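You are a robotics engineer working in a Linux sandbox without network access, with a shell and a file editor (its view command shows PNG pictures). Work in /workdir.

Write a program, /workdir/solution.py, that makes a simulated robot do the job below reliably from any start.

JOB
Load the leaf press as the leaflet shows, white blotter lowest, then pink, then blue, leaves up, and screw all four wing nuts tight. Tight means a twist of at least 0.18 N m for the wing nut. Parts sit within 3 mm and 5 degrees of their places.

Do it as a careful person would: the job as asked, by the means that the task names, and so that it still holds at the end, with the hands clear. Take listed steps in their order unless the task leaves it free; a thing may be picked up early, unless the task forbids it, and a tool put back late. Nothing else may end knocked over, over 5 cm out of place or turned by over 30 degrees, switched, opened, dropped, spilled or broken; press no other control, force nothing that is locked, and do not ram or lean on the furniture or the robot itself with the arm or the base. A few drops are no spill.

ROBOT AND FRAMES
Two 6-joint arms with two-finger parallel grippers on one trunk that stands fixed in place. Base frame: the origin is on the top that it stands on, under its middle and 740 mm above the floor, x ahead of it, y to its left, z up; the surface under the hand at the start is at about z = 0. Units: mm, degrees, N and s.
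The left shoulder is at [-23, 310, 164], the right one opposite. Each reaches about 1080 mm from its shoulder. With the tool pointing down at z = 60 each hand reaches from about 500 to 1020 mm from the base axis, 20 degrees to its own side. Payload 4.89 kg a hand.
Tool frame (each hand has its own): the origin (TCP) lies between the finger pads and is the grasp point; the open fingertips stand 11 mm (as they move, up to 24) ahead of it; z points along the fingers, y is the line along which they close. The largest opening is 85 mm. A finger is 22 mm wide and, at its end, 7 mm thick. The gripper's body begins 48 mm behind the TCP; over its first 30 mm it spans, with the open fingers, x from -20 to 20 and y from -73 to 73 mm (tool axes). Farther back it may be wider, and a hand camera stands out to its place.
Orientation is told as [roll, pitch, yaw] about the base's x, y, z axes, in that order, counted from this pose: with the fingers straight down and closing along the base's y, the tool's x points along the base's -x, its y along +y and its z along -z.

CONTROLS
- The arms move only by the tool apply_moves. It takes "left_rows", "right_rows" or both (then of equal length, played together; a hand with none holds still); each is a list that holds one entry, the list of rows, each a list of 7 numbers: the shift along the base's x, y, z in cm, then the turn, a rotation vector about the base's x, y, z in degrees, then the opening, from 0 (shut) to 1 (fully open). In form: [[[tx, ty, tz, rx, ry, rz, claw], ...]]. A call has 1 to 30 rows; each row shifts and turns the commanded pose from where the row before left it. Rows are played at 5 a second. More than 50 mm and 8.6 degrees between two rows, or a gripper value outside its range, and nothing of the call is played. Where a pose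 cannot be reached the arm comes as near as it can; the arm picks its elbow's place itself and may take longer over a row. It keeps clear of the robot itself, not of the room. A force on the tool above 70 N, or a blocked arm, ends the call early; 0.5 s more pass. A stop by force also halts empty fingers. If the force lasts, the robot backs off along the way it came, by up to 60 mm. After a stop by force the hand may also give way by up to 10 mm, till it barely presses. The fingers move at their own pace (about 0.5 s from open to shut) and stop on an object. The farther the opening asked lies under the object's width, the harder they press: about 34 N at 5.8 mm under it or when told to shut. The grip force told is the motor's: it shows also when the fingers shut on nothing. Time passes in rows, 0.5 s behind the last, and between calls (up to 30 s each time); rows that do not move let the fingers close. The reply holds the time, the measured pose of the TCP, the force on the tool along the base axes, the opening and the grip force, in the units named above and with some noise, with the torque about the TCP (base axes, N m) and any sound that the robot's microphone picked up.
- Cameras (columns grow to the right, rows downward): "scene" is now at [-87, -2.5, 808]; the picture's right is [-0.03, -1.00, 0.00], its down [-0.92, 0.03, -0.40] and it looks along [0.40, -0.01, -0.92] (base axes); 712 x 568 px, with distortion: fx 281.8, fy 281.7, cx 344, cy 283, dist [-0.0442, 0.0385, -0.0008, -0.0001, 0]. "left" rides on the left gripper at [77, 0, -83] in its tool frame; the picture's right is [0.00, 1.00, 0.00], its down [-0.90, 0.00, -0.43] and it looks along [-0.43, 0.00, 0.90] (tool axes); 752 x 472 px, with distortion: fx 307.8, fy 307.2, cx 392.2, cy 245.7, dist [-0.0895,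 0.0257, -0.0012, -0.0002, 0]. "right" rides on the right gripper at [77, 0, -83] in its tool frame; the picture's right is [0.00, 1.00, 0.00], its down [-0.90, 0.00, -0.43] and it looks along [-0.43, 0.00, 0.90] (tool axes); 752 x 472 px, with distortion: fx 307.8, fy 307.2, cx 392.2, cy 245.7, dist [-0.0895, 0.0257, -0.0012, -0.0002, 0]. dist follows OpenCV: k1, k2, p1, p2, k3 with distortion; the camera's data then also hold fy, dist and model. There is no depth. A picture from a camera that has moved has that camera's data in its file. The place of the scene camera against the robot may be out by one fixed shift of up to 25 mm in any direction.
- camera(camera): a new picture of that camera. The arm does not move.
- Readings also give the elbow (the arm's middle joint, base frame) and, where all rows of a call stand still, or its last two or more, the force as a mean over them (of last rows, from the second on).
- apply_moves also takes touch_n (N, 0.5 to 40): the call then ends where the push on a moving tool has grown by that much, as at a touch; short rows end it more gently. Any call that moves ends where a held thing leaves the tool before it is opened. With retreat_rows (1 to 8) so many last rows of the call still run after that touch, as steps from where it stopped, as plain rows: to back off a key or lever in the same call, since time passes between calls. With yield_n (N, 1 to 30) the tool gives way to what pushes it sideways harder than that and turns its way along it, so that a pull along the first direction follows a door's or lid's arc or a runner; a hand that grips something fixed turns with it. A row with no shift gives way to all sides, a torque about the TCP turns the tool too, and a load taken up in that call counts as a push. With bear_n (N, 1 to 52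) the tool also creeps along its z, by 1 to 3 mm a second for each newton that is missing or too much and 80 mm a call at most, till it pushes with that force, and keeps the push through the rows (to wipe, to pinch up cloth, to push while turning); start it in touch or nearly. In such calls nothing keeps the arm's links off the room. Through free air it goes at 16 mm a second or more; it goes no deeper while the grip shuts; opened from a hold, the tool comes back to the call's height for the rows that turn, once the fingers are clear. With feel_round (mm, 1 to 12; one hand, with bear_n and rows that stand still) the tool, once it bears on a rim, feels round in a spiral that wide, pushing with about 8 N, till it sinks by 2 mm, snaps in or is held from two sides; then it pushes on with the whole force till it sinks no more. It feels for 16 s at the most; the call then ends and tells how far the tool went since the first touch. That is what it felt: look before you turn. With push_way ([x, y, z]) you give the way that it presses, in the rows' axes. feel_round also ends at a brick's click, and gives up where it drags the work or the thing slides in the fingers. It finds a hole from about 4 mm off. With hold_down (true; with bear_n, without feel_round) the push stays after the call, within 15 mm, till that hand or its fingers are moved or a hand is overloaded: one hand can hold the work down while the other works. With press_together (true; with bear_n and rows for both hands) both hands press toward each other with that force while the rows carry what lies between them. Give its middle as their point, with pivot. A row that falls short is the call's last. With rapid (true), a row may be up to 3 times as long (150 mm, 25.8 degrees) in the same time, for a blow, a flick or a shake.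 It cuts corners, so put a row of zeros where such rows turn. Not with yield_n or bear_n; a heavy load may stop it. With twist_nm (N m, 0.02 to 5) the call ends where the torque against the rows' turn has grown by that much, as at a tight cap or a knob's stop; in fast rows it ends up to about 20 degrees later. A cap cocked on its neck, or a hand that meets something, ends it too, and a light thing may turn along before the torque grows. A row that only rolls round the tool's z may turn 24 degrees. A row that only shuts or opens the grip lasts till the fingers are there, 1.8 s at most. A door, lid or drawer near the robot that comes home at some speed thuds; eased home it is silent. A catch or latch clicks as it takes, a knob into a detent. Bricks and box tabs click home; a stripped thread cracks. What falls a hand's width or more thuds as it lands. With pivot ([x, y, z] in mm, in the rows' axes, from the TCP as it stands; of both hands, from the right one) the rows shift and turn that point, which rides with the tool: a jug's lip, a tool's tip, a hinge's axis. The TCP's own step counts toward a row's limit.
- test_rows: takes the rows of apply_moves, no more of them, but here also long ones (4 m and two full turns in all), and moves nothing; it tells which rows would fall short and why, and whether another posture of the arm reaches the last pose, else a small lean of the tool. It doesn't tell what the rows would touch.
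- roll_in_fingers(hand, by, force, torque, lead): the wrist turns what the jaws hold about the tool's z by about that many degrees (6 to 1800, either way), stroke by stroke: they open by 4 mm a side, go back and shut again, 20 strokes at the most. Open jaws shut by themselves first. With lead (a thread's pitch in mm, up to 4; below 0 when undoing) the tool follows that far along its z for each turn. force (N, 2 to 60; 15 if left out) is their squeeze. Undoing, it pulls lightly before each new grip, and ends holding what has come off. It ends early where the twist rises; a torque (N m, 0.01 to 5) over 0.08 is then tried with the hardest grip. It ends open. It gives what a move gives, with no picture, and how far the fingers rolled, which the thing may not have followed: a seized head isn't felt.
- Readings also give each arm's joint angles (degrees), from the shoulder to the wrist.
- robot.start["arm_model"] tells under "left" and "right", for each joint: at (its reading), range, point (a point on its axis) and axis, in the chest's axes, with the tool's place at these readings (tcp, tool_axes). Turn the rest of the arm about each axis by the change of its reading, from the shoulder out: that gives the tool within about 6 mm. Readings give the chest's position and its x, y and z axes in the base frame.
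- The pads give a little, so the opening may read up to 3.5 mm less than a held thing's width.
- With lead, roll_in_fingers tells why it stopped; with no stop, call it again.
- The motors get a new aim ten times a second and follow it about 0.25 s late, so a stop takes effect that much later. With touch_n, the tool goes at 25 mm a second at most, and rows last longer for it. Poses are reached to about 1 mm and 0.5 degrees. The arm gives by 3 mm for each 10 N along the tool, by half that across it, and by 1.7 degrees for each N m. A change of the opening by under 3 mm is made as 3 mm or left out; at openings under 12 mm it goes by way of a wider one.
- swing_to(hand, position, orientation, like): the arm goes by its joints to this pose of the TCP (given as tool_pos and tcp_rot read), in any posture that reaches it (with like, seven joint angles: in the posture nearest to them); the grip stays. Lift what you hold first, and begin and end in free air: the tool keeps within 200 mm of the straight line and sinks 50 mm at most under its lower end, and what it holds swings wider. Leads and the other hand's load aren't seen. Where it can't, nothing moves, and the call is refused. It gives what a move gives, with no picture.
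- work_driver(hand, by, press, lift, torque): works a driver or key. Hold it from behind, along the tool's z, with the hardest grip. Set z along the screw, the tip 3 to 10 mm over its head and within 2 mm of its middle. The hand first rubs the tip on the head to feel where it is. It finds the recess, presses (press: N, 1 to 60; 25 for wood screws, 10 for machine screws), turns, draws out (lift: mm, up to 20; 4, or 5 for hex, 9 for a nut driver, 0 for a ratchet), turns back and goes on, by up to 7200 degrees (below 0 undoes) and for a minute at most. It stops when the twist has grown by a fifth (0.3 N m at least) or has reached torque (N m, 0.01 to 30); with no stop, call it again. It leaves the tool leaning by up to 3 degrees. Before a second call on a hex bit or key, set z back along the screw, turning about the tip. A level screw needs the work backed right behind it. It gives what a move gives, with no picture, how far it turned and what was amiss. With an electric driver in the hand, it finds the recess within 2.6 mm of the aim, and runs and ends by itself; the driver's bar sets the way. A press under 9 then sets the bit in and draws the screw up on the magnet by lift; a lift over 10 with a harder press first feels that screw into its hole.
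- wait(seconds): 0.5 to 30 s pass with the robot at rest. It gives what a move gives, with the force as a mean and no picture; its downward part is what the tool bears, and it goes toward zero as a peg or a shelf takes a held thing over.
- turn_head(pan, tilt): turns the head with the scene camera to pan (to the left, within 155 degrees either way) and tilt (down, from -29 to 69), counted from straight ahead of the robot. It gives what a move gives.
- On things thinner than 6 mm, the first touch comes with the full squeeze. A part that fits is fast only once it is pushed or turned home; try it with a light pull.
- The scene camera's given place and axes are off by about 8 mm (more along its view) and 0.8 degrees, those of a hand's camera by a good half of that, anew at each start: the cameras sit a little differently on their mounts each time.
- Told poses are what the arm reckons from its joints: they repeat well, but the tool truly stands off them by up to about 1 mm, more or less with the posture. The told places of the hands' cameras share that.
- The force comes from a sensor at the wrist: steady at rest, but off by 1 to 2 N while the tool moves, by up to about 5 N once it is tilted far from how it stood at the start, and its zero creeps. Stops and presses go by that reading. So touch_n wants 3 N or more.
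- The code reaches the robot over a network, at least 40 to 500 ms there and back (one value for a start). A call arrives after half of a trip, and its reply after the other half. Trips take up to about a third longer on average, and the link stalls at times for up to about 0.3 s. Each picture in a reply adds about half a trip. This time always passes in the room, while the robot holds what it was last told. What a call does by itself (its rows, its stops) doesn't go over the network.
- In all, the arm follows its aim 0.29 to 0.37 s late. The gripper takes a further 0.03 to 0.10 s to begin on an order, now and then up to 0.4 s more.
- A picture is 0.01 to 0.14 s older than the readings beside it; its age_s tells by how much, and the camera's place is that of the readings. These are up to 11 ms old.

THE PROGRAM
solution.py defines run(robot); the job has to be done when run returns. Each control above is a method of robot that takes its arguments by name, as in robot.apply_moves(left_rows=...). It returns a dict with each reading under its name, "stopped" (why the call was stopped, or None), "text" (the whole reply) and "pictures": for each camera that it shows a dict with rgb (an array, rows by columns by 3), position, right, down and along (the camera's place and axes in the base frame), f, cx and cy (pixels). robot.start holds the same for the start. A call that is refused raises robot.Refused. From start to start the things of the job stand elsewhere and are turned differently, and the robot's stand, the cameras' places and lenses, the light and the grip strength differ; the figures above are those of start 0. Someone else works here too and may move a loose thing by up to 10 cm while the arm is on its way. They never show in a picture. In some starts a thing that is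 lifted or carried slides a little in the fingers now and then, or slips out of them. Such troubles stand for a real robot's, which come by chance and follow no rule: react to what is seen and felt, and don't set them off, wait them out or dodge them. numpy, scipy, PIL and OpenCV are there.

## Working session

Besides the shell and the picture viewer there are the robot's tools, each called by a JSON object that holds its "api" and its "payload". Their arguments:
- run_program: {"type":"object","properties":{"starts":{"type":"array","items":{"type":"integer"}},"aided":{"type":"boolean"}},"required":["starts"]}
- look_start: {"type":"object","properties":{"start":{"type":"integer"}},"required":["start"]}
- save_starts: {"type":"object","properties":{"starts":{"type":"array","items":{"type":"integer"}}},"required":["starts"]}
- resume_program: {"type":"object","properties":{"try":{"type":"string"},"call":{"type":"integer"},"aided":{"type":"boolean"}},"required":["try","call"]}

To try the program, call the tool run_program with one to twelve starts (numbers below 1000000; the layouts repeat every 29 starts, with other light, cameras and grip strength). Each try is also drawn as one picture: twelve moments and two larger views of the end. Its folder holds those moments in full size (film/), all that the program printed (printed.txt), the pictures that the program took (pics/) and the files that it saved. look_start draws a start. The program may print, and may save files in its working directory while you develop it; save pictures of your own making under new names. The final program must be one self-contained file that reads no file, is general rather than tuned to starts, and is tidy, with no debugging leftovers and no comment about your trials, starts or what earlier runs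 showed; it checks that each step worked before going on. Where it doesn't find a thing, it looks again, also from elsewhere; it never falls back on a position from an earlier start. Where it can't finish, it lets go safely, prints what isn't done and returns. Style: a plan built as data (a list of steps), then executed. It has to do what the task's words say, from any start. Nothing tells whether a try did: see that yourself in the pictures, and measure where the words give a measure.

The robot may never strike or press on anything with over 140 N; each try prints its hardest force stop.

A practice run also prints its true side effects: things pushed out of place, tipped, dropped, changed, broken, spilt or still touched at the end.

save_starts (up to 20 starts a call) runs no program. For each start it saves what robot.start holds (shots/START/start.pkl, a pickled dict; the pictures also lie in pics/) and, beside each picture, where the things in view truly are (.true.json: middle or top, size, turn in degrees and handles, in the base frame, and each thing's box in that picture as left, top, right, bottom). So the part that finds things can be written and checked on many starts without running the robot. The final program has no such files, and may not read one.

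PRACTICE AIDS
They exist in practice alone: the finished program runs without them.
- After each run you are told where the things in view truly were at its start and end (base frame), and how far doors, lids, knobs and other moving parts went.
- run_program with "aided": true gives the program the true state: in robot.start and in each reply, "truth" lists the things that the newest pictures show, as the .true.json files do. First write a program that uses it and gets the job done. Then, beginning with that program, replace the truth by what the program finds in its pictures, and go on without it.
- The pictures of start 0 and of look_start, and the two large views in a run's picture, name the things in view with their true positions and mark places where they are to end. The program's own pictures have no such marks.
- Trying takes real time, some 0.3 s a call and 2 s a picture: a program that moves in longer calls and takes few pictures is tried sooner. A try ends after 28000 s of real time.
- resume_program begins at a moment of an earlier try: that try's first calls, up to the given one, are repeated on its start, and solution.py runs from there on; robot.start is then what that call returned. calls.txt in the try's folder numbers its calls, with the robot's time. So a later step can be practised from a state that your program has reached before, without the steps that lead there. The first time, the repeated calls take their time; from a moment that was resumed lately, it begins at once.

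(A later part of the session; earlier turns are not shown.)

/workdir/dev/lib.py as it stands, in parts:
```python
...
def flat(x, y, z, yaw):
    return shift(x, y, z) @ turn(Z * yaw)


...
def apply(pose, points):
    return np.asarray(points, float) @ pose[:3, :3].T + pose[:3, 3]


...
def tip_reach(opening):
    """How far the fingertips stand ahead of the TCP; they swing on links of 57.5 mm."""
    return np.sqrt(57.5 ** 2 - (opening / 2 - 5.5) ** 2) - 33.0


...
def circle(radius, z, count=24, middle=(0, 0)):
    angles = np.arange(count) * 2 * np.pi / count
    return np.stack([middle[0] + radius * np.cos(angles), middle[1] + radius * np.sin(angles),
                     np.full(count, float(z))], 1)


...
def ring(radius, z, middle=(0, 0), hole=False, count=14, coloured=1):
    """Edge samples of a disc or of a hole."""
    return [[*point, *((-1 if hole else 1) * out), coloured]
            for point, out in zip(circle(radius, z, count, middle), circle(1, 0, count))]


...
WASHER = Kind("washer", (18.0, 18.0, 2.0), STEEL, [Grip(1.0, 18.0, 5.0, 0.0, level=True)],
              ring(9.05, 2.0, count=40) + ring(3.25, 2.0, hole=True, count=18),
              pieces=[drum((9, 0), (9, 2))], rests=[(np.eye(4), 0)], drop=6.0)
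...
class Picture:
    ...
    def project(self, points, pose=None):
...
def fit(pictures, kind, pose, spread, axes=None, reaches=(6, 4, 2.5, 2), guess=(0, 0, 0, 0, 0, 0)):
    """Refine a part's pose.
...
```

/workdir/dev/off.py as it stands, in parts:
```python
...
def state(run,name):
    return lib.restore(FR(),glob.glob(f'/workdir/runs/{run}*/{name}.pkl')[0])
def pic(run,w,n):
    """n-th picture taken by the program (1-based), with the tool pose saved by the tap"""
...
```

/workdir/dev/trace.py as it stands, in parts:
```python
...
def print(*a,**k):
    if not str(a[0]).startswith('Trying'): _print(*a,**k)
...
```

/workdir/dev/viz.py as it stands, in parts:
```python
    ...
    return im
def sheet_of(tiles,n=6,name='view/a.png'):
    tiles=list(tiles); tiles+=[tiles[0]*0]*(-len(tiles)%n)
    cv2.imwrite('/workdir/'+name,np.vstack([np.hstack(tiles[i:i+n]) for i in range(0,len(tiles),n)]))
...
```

```bash
cd /workdir && awk '($1>=595 && $1<=760) || ($1>=1230 && $1<=1310) || ($1>=224 && $1<=285)' runs/042_start0/log.txt | grep -v " press \[\|saved\|torque grew\| held \[\|stroke" | cut -c1-130
```

```text
224 p50 stopped: stopped in row 21 (left hand): the held thing left the tool; the commanded pose is now the measured one 55.2 0.0
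224 p50 TROUBLE the pink blotter slipped out of the left hand
227 p51 candidate pink blotter 1.0 [338.3 -141.5 2.] yaw 53.8 tilt 0.1
227 p51 move [338.3 -141.5 2.] yaw 53.8 tilt 0.1 left 0 True True
231 p52 seen 1 [338.1 -141.5 1.8] yaw 53.8 tilt 0.2 q 1.00 s 0.75 c 0.99
234 p53 seen 2 [338.5 -141.4 1.4] yaw 53.8 tilt 0.1 q 1.00 s 1.00 c 0.95
237 p53 touch [0.3 -0.1 4.3] [0.3 -0.6 1.1]
238 p53 stopped: stopped in row 2 (left hand): the held thing left the tool; the commanded pose is now the measured one 55.2 1.0
238 p53 gripped 55.2 1.0 [-0.5 -0.1 2.6] [0.2 -0.5 2.5] True
239 p53 TROUBLE the fingers did not close on the pink blotter
240 p53 move [338.5 -141.4 1.4] yaw 53.8 tilt 0.1 left 0 True True
244 p54 seen 1 [339. -141.7 2.] yaw 53.7 tilt 0.1 q 1.00 s 0.74 c 0.99
247 p55 seen 2 [338.9 -142.1 2.] yaw 53.7 tilt 0.2 q 1.00 s 1.00 c 0.93
251 p55 gripped 58.1 18.9 [-4.9 0.7 9.1] [-0.7 -0.2 -0.2] True
253 p55 SHORT left [338.2 -142.3 35.8] [-0.7 -0.2 4.3] [0. 0. 0.] q [51.3 30.6 100.2 130.8 90. -75.2] other [-100.1 -12.4 107.9 95
253 p55 TROUBLE the left hand fell short
263 p56 candidate pink blotter 1.0 [338. -142.1 2.] yaw 53.7 tilt 0.1
263 p56 move [338. -142.1 2.] yaw 53.7 tilt 0.1 right 0 True True
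270 p57 seen 1 [337.6 -142. 1.8] yaw 53.8 tilt 0.1 q 1.00 s 0.78 c 0.98
273 p58 seen 2 [338.1 -141.8 1.3] yaw 53.8 tilt 0.4 q 1.00 s 1.00 c 0.92
276 p58 gripped 58.1 19.0 [-2. -1.6 9.7] [-0.1 -0.2 -0.8] True
283 p60 lined [-0.3 -0.1 0.5] [-0. -0.2 0.1]
595 p127 placed [-49.9 33. 56.6] yaw -150.0 tilt 0.2 q 0.83 s 1.00 c 0.97
596 p127 STEP 18 run down: wing nut at (50.0, 33.0), 63 mm up
596 p127 move [311.9 -381. 11.1] yaw -95.9 tilt 95.4 right 58 False False
600 p127 vetoed
600 p127 move [311.9 -381. 11.1] yaw -95.9 tilt 95.4 right -50 False False
604 p127 vetoed
604 p127 move [311.9 -381. 11.1] yaw -95.9 tilt 95.4 right -10 False False
608 p128 seen 1 [314.2 -379.4 12.6] yaw -156.5 tilt 88.3 q 0.90 s 1.00 c 0.88
611 p129 seen 2 [314.3 -379.5 12.9] yaw -154.4 tilt 89.3 q 0.82 s 1.00 c 0.86
611 p129 TROUBLE the wing nut has to be taken another way
612 p129 move [314.3 -379.5 12.9] yaw -154.4 tilt 89.3 left -40 True False
619 p130 seen 1 [314.2 -379.2 12.8] yaw -151.6 tilt 90.0 q 0.93 s 0.70 c 0.93
622 p131 seen 2 [314.2 -379.5 12.4] yaw -151.9 tilt 90.0 q 0.83 s 1.00 c 0.93
622 p131 TROUBLE the wing nut has to be taken another way
623 p131 move [314.2 -379.5 12.4] yaw -151.9 tilt 90.0 left 0 False False
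629 p132 seen 1 [315.3 -380.6 8.3] yaw -160.3 tilt 87.0 q 0.95 s 1.00 c 0.99
632 p133 seen 2 [314.1 -379.6 12.3] yaw -153.0 tilt 89.6 q 0.88 s 1.00 c 0.90
636 p133 gripped 17.2 19.6 [-0.5 -1.2 1.1] [0.1 -0.1 0.4] False
643 p134 touch [0.1 -0.3 -0.4] [-1.5 -1.3 0.5]
645 p134 move [148. -213. 6.5] yaw 0.0 tilt 90.0 left -32 False False
650 p135 seen 1 [148.2 -215.3 5.9] yaw 91.8 tilt 90.4 q 0.95 s 1.00 c 0.99
653 p136 seen 2 [148.4 -215. 6.3] yaw 90.9 tilt 90.3 q 0.80 s 1.00 c 0.99
653 p136 TROUBLE the wing nut has to be taken another way
654 p136 move [148.4 -215. 6.3] yaw 90.9 tilt 90.3 left 0 False False
658 p137 seen 1 [148. -214.9 5.] yaw 88.0 tilt 89.3 q 0.96 s 1.00 c 0.96
661 p138 seen 2 [148.4 -214.8 6.4] yaw 89.8 tilt 90.0 q 0.93 s 1.00 c 0.95
664 p138 gripped 17.2 19.8 [-0.8 -0.5 1.4] [-0.6 -0.9 -0.3] False
672 p139 touch [0.6 0. -0.3] [-0.7 -0.8 1.4]
674 p139 move [148. -210. 6.5] yaw 0.0 tilt 90.0 right -32 False False
682 p140 seen 1 [150. -210.6 4.2] yaw -169.8 tilt 119.4 q 0.94 s 1.00 c 0.99
685 p141 seen 2 [150.8 -210. 5.9] yaw -175.7 tilt 119.2 q 0.81 s 1.00 c 0.94
685 p141 TROUBLE the wing nut has to be taken another way
686 p141 move [150.8 -210. 5.9] yaw -175.7 tilt 119.2 left 0 False False
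693 p142 seen 1 [150.2 -209.9 6.3] yaw -177.4 tilt 119.0 q 0.98 s 1.00 c 1.00
696 p143 seen 2 [150.3 -210.2 6.1] yaw -179.0 tilt 119.0 q 0.93 s 1.00 c 1.00
698 p143 gripped 31.9 20.8 [-1.2 -1. 1.2] [0. -0.2 -0.5] False
706 p144 move [148. -210. 6.5] yaw -90.0 tilt 90.0 left -32 False False
712 p144 vetoed
712 p144 move [148. -210. 6.5] yaw -90.0 tilt 90.0 left 0 False False
717 p145 seen 1 [148.6 -214.7 7.] yaw 90.9 tilt 120.0 q 0.91 s 1.00 c 1.00
720 p146 seen 2 [148.4 -214.7 6.7] yaw 89.5 tilt 119.3 q 0.87 s 1.00 c 1.00
723 p146 gripped 31.9 22.3 [-0.7 -1.5 1.1] [0.3 0.1 -0.3] False
731 p147 move [148. -210. 6.5] yaw 150.0 tilt 90.0 right -40 False False
738 p148 seen 1 [145.9 -210.1 7.] yaw -174.2 tilt 82.8 q 0.40 s 1.00 c 0.81
738 p148 TROUBLE the wing nut is not where it was
741 p149 candidate wing nut 1.0 [143.1 -206. 10.1] yaw -30.9 tilt 121.3
741 p149 move [143.1 -206. 10.1] yaw -30.9 tilt 121.3 left 10 False False
748 p150 seen 1 [143.3 -205.9 7.1] yaw -31.9 tilt 119.1 q 0.94 s 1.00 c 1.00
751 p151 seen 2 [143. -206.1 6.1] yaw -31.6 tilt 118.4 q 0.94 s 1.00 c 1.00
754 p151 gripped 31.9 20.3 [-0.9 -0.5 1.7] [-0.1 0. 0.1] False
760 p152 touch [-0.1 0. 2.4] [-0.5 -2. 3.3]
1232 p191 STEP 21 run down: wing nut at (-50.0, 33.0), 63 mm up
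1232 p191 TROUBLE no wing nut was found that a hand can take
1238 p192 candidate wing nut 0.98 [315.3 -423.7 6.1] yaw -164.5 tilt 89.0
1238 p192 TROUBLE no wing nut was found that a hand can take
1241 p193 candidate wing nut 0.98 [315.3 -423.7 6.4] yaw -152.6 tilt 89.4
1241 p193 TROUBLE no wing nut was found that a hand can take
1244 p194 candidate wing nut 0.98 [315.5 -423.6 6.5] yaw 57.6 tilt 89.1
1244 p194 TROUBLE no wing nut was found that a hand can take
1247 p195 candidate wing nut 0.98 [315.4 -423.8 6.4] yaw 98.0 tilt 89.5
1247 p195 TROUBLE no wing nut was found that a hand can take
1250 p196 candidate wing nut 0.98 [315.5 -423.7 7.] yaw -143.2 tilt 90.0
1250 p196 move [315.5 -423.7 7.] yaw -143.2 tilt 90.0 left 0 True False
1256 p197 seen 1 [317.3 -425.4 6.2] yaw -157.9 tilt 85.7 q 0.94 s 1.00 c 0.99
1259 p198 seen 2 [315.5 -423.9 12.3] yaw -145.1 tilt 89.3 q 0.85 s 1.00 c 0.90
1262 p198 gripped 17.2 20.2 [-0.9 -1.5 3.9] [-0.2 0. 0.9] False
1270 p199 move [331. -195. 6.5] yaw 0.0 tilt 90.0 left -32 False False
1275 p200 seen 1 [331. -196.2 6.4] yaw 89.7 tilt 90.2 q 0.76 s 1.00 c 0.99
1278 p201 seen 2 [331. -196.2 6.5] yaw 91.5 tilt 90.6 q 0.77 s 1.00 c 0.99
1278 p201 TROUBLE the wing nut has to be taken another way
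1279 p201 move [331. -196.2 6.5] yaw 91.5 tilt 90.6 right 50 True False
1287 p202 seen 1 [330.9 -195.9 4.4] yaw 90.3 tilt 90.0 q 1.00 s 1.00 c 0.96
1290 p203 seen 2 [330.8 -196. 5.4] yaw 95.4 tilt 91.2 q 0.97 s 1.00 c 0.94
1292 p203 touch [0.5 0. 2.5] [2. 0.7 0.]
1293 p203 gripped 31.2 19.0 [1.8 0.9 2.9] [0.8 0.3 -0.7] True
1303 p204 move [331. -195. 9.1] yaw 120.0 tilt 0.0 right 0 False True
1308 p205 seen 1 [331.4 -196.6 11.1] yaw 126.6 tilt 1.1 q 0.90 s 1.00 c 0.96
```

```bash
cd /workdir && awk '($1>=305 && $1<=330)' runs/042_start2/log.txt | cut -c1-130;  awk '($1>=125 && $1<=150)' runs/042_start0/log.txt | cut -c1-130; cat > /tmp/t1.py <<'E'
from off import *
w=state('042_start2','s15')
ims=[]
for n in (96,97,102,103,104,106,118,119,122,123,124,125):
    p=pic('042_start2',w,n); c=apply(p.tool,(0,0,18)); r=50
    u,v=np.int32(p.project(c)); im=cv2.copyMakeBorder(np.uint8(p.rgb),r,r,r,r,0)
    ims.append(cv2.putText(cv2.resize(im[v:v+2*r,u:u+2*r],None,fx=3,fy=3,interpolation=cv2.INTER_CUBIC),str(n),(5,20),0,.7,(255,255,0),2))
cv2.imwrite('view/a.png',np.vstack([np.hstack(ims[k:k+4]) for k in (0,4,8)])[...,::-1])
E
dev/py /tmp/t1.py
```

```text
307 p69 gripped 58.0 20.5 [-0.8 0. 3.2] [1.2 1. 0.1] False
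311 p70 press [327.1 -70.9 6.8] yaw 124.8 tilt 0.0 q 0.97 s 0.41 c 0.98
311 p70 held [0. 0.2 0.6 0. 0. -0.1] 0.88 [0. 0.2 0.8 0.1 0. -0.1] 0.87
314 p71 held MOVED [0.4 1.2 0. 0. -0.3 0.] 0.48 [0.3 -0. 4.8 -0. -0.2 0.] 0.86
314 p71 press [327. -70.9 6.9] yaw 124.8 tilt 0.0 q 0.97 s 0.41 c 0.99
316 p71 lined [0.2 0.2 0.4] [0.1 0.1 -0.2]
319 p72 held [-0.3 -0.1 -0. -0.1 0.1 0.] 0.87 [-0.3 -0.1 -0. -0.1 0.1 0.] 0.87
322 p73 held [-0. 0. -0. -0. 0.2 0.] 0.84 [-0. 0. -0.1 -0.1 0.3 0.] 0.90
323 p73 sunk 0.0 drop 9.6
327 p74 placed [0.3 -1. 32.7] yaw -0.0 tilt 0.2 q 0.84 s 1.00 c 0.98
328 p74 534s saved s11
328 p74 STEP 11 place: pressing plate at (0.0, 0.0), 35 mm up
328 p74 move [281.7 279.9 15.8] yaw 90.2 tilt 0.6 right 0 False True
126 p29 gripped 7.9 27.8 [-0.4 0. 0.4] [0.2 0.7 -0.1] False
130 p30 press [255.8 -84.1 6.6] yaw 54.6 tilt 0.1 q 0.93 s 0.68 c 0.98
130 p30 held [-0.5 -0. -0.1 0. -0.5 -0.] 1.00 [0.2 0. -1. 0. 0. 0.] 0.99
133 p31 held [0.3 -0.3 0. -0. 0.4 -0.] 0.82 [0.1 -0.5 -5.7 0. -0.8 -0.] 0.75
133 p31 press [256. -84.1 6.7] yaw 54.6 tilt 0.1 q 0.95 s 0.68 c 0.86
135 p31 lined [-0. 0.3 0.] [0.3 0.1 -0.2]
137 p31 touch [-0.7 -1. 1.8] [-0.4 -0.7 0.8]
137 p31 sunk 9.3 drop 0.0
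141 p32 press [255.7 -84.1 6.7] yaw 54.5 tilt 0.1 q 0.94 s 0.67 c 0.98
141 p32 held [-1.1 -0.2 -0.1 0.1 -0.7 -0.] 0.99 [0.2 -0.2 -2. 0.1 0.4 -0.] 0.99
144 p33 held [0.2 0.2 0. -0.1 0.3 -0.] 0.80 [0.1 0.2 0.1 -0.1 0.2 -0.] 0.80
144 p33 press [255.8 -84. 6.8] yaw 54.6 tilt 0.1 q 0.93 s 0.67 c 0.86
145 p33 lined [0.1 0.2 0.1] [-0.2 -0.5 -0.2]
148 p33 touch [-0.3 0.1 4.5] [-0.7 0.4 1.1]
148 p33 sunk 1.5 drop 0.0
```

View /workdir/view/a.png

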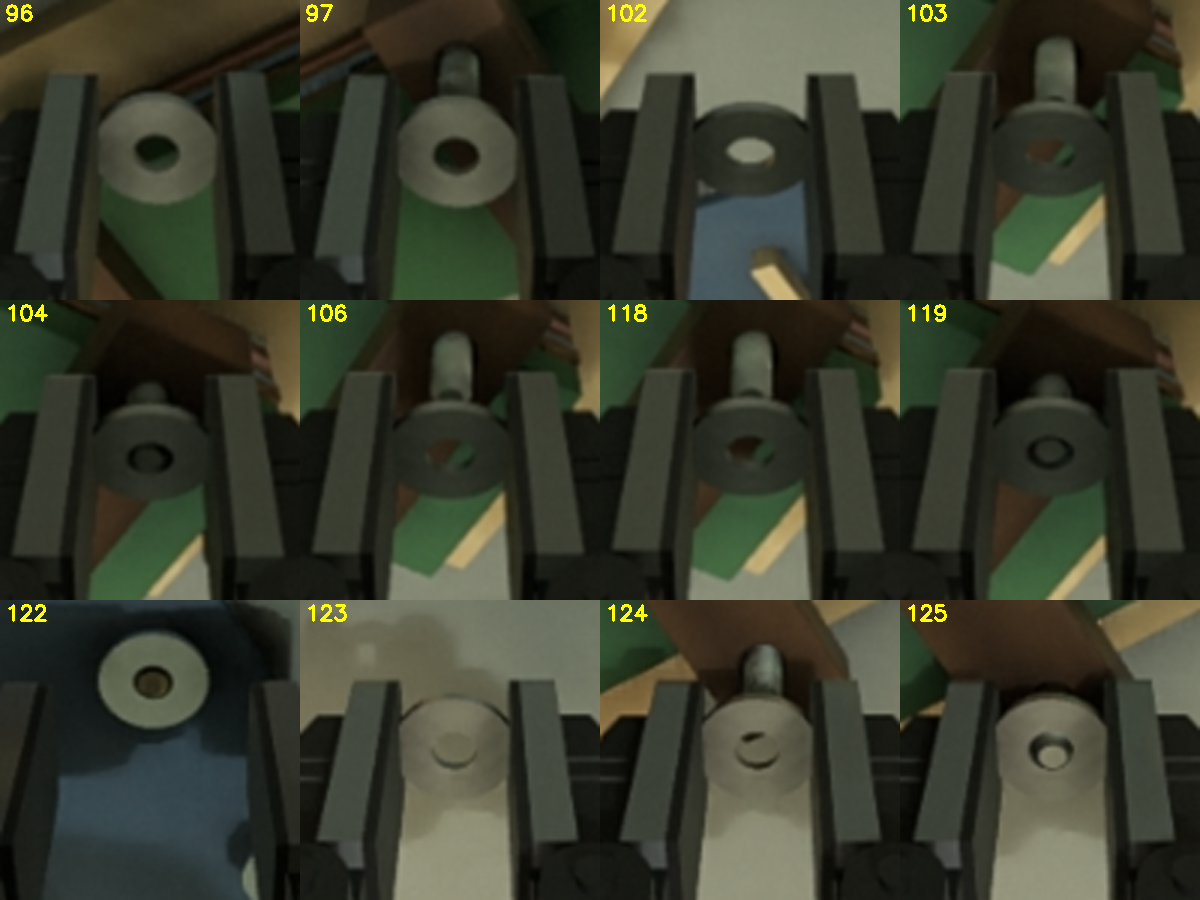

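```bash
cd /workdir && cat > /tmp/t1.py <<'E'
from off import *
w=state('042_start2','s15')
def both(kind,thick):
    return kind
W2=replace(WASHER,edges=[],marks=ring(3.25,2.0,hole=True,count=24),pieces=[np.concatenate([circle(9.05,0,32),circle(9.05,2,32)])])
for n in (96,97,102,103,104,106,118,119,123,124,125,129,130):
    p=pic('042_start2',w,n); closing=p.tool[:3,1]
    axes=flat(0,0,0,np.degrees(np.arctan2(-closing[0],closing[1])))
    pose=flat(*apply(p.tool,(0,0,tip_reach(17)-5))-(0,0,1),0)
    out=[]
    for kind in (WASHER,W2):
        R=[fit([p],kind,pose,(3,1,3,.4,20,1),axes,(7,4,2.5,2),(0,0,-d,0,t,0)) for d in (0,4,-3) for t in (0,5,-5,10,-10,16,-16,25,-25)]
        R.sort(key=lambda r:-r.quality)
        out.append(' '.join('%.2f%s'%(r.quality,r.step[[0,2,4]].round(1)) for r in R[:1]+R[3:4]+R[8:9]))
    print(n,p.tool[2,2].round(2),' || '.join(out))
E
dev/py /tmp/t1.py
```

```text
96 -1.0 0.82[ 0.6 -0.2 -3.8] 0.82[ 0.6 -0.2 -3.5] 0.82[ 0.7 -0.2 -2.5] || 0.90[ 2.4 -2.1 -3. ] 0.85[ 1.9 -1.6 -2.9] 0.84[ 2.  -1.6 -2.9]
97 -1.0 0.85[ 1.1 -0.4 -2.4] 0.85[ 1.2 -0.4 -2.4] 0.83[ 1.3 -0.6 -2. ] || 0.90[ 1.8 -1.1 -2. ] 0.89[ 2.  -1.3 -1.9] 0.89[ 2.  -1.3 -1.9]
102 -0.99 0.71[ 0.   0.2 -6.1] 0.71[ 0.   0.2 -6.1] 0.71[-0.   0.2 -6. ] || 0.82[ 1.4 -0.2 -0.3] 0.82[ 1.4 -0.2 -0.3] 0.82[ 1.4 -0.2 -0.3]
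103 -1.0 0.88[-0.2  1.   5.2] 0.88[-0.3  1.1  5.2] 0.88[-0.2  1.1  5.2] || 0.94[ 1.7  0.  11. ] 0.93[-0.   0.9  5.6] 0.93[-0.   0.9  5.6]
104 -1.0 0.93[0.4 0.7 4. ] 0.93[0.4 0.7 4. ] 0.79[-0.   0.5 -2.6] || 0.96[0.9 0.3 3.9] 0.96[0.9 0.3 3.9] 0.96[0.9 0.3 3.9]
106 -1.0 0.86[0.1 0.5 4.4] 0.85[0.2 0.5 4.4] 0.85[0.1 0.5 4.4] || 0.94[ 1.4  0.1 10.5] 0.94[ 1.4  0.1 10.5] 0.89[0.5 0.2 4.4]
118 -1.0 0.85[0.1 0.4 5.1] 0.85[0.1 0.4 5.1] 0.85[0.1 0.4 5.1] || 0.91[ 1.2  0.2 11.3] 0.91[ 1.2  0.3 11.3] 0.82[ 0.6 -0.1  5.1]
119 -1.0 0.95[-0.2  0.8  4.1] 0.95[-0.2  0.8  4.1] 0.95[-0.1  0.7  4. ] || 0.96[0.5 0.1 3.5] 0.96[0.4 0.1 3.5] 0.95[0.4 0.1 3.5]
123 -1.0 0.91[ 0.4 -0.8  0.5] 0.88[ 0.5 -0.9  0.4] 0.86[ 0.6 -1.   0.3] || 0.82[ 0.2 -0.4  0. ] 0.82[ 0.2 -0.5 -0. ] 0.81[ 0.2 -0.4 -0.1]
124 -1.0 0.84[ 0.2 -0.  -0.5] 0.84[ 0.2 -0.  -0.5] 0.81[ 0.2 -0.  -0.5] || 0.74[ 1.3 -0.9  6.6] 0.74[ 1.3 -0.8  6.6] 0.71[ 0.5 -0.3  1.4]
125 -1.0 0.74[-0.2 -0.1 -0.5] 0.71[-0.2 -0.2  0.1] 0.69[-0.2 -0.2  0.1] || 0.73[ 1.  -1.2  3.4] 0.71[ 1.  -1.2  3.2] 0.70[ 0.9 -1.2  1.5]
129 -0.99 1.00[-0.7 -0.3 -1.8] 1.00[-0.7 -0.3 -1.8] 1.00[-0.7 -0.3 -1.8] || 0.86[-0.7 -0.3 -1.5] 0.86[-0.5 -0.4 -1.5] 0.84[-0.6 -0.4 -1.5]
130 -0.99 0.98[-0.2 -0.7 -0.1] 0.98[-0.2 -0.7 -0.1] 0.98[-0.2 -0.7 -0.1] || 0.91[ 0.  -0.9 -0.6] 0.89[ 0.  -0.9 -0.6] 0.89[ 0.  -0.9 -0.6]
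```

```bash
cd /workdir && for f in runs/*/log.txt; do awk -v f=$f '/STEP/{s=$0} /MOVED|left the tool/{sub(/.*STEP/,"",s); print f, substr(s,1,28), substr($0,1,120)}' $f; done | sed 's/runs.//; s/.log.txt//' | cut -c1-170
```

```text
029_start3  2 place the end stop at (-8 104 p31 held MOVED [0.3 0.1 -0. -0. -0.6 -0.] 0.62 [0.3 0.1 0.4 -0. -1.6 -0.] 0.75
029_start3  6 place the drying card at  204 p58 held MOVED [-0.2 -0.7 -0.5 0. 1.2 0.4] 0.69 [-0.1 -0.1 -2.7 -0.1 -0.2 -0.] 0.88
029_start3  16 place the wing nut at (5 522 p138 stopped: stopped in row 16 (left hand): the held thing left the tool; the commanded pose is now the measured on
029_start3  16 place the wing nut at (5 522 p138 stroke 0 162 15.1 0.9 [1.5 0.3 -0.2] 0.005 0.030 stopped in row 16 (left hand): the held thing left the tool; t
030_start3  510 p3 stopped: stopped in row 2 (left hand): the held thing left the tool; the commanded pose is now the measured one 0
030_start3  529 p4 stopped: stopped in row 15 (left hand): the held thing left the tool; the commanded pose is now the measured one 
030_start3  529 p4 stroke 10 grip 31.9 28.3 [1.2 0.6 -0.2] tip 69.7 59.5 [-3.5 0.2 12.] [-0.1 -0.7 -0.2] done 162 t -0.010 -0.030 st
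036_start4  18 run down: wing nut at (5 616 p129 held MOVED [0.2 0. -0.1 -0. 1. -0.] 0.67 [1.4 -0.1 -4.4 0.1 -2.6 -0.3] 0.83
042_start0  6 place: drying card at (0. 196 p44 held MOVED [0.8 -1.6 -0.2 0. -0.4 -0.2] 0.49 [0.4 0.3 -5.7 0.1 0.1 -0.1] 0.97
042_start0  7 place: pink blotter at (0 224 p50 stopped: stopped in row 21 (left hand): the held thing left the tool; the commanded pose is now the measured one
042_start0  7 place: pink blotter at (0 238 p53 stopped: stopped in row 2 (left hand): the held thing left the tool; the commanded pose is now the measured one 
042_start0  14 place: washer at (50.0,  499 p106 held MOVED [-0.6 -0.7 -0.1 -0.1 0.9 -0.] 0.54 [0.3 -0.6 -1.4 -0.1 0.9 0.] 0.70
042_start2  10 place: drying card at (0 314 p71 held MOVED [0.4 1.2 0. 0. -0.3 0.] 0.48 [0.3 -0. 4.8 -0. -0.2 0.] 0.86
042_start2  15 place: washer at (-50.0, 467 p102 held MOVED [0.7 -0.4 0.1 0. -0.9 -0.] 0.52 [-0.4 -0.3 2. 0. -5.4 0.] 0.66
042_start2  18 run down: wing nut at (5 635 p139 held MOVED [0.8 0.4 0.2 -0. -4. -0.6] 0.92 [0.3 0.5 0.6 -0. -4.1 -0.1] 0.89
```

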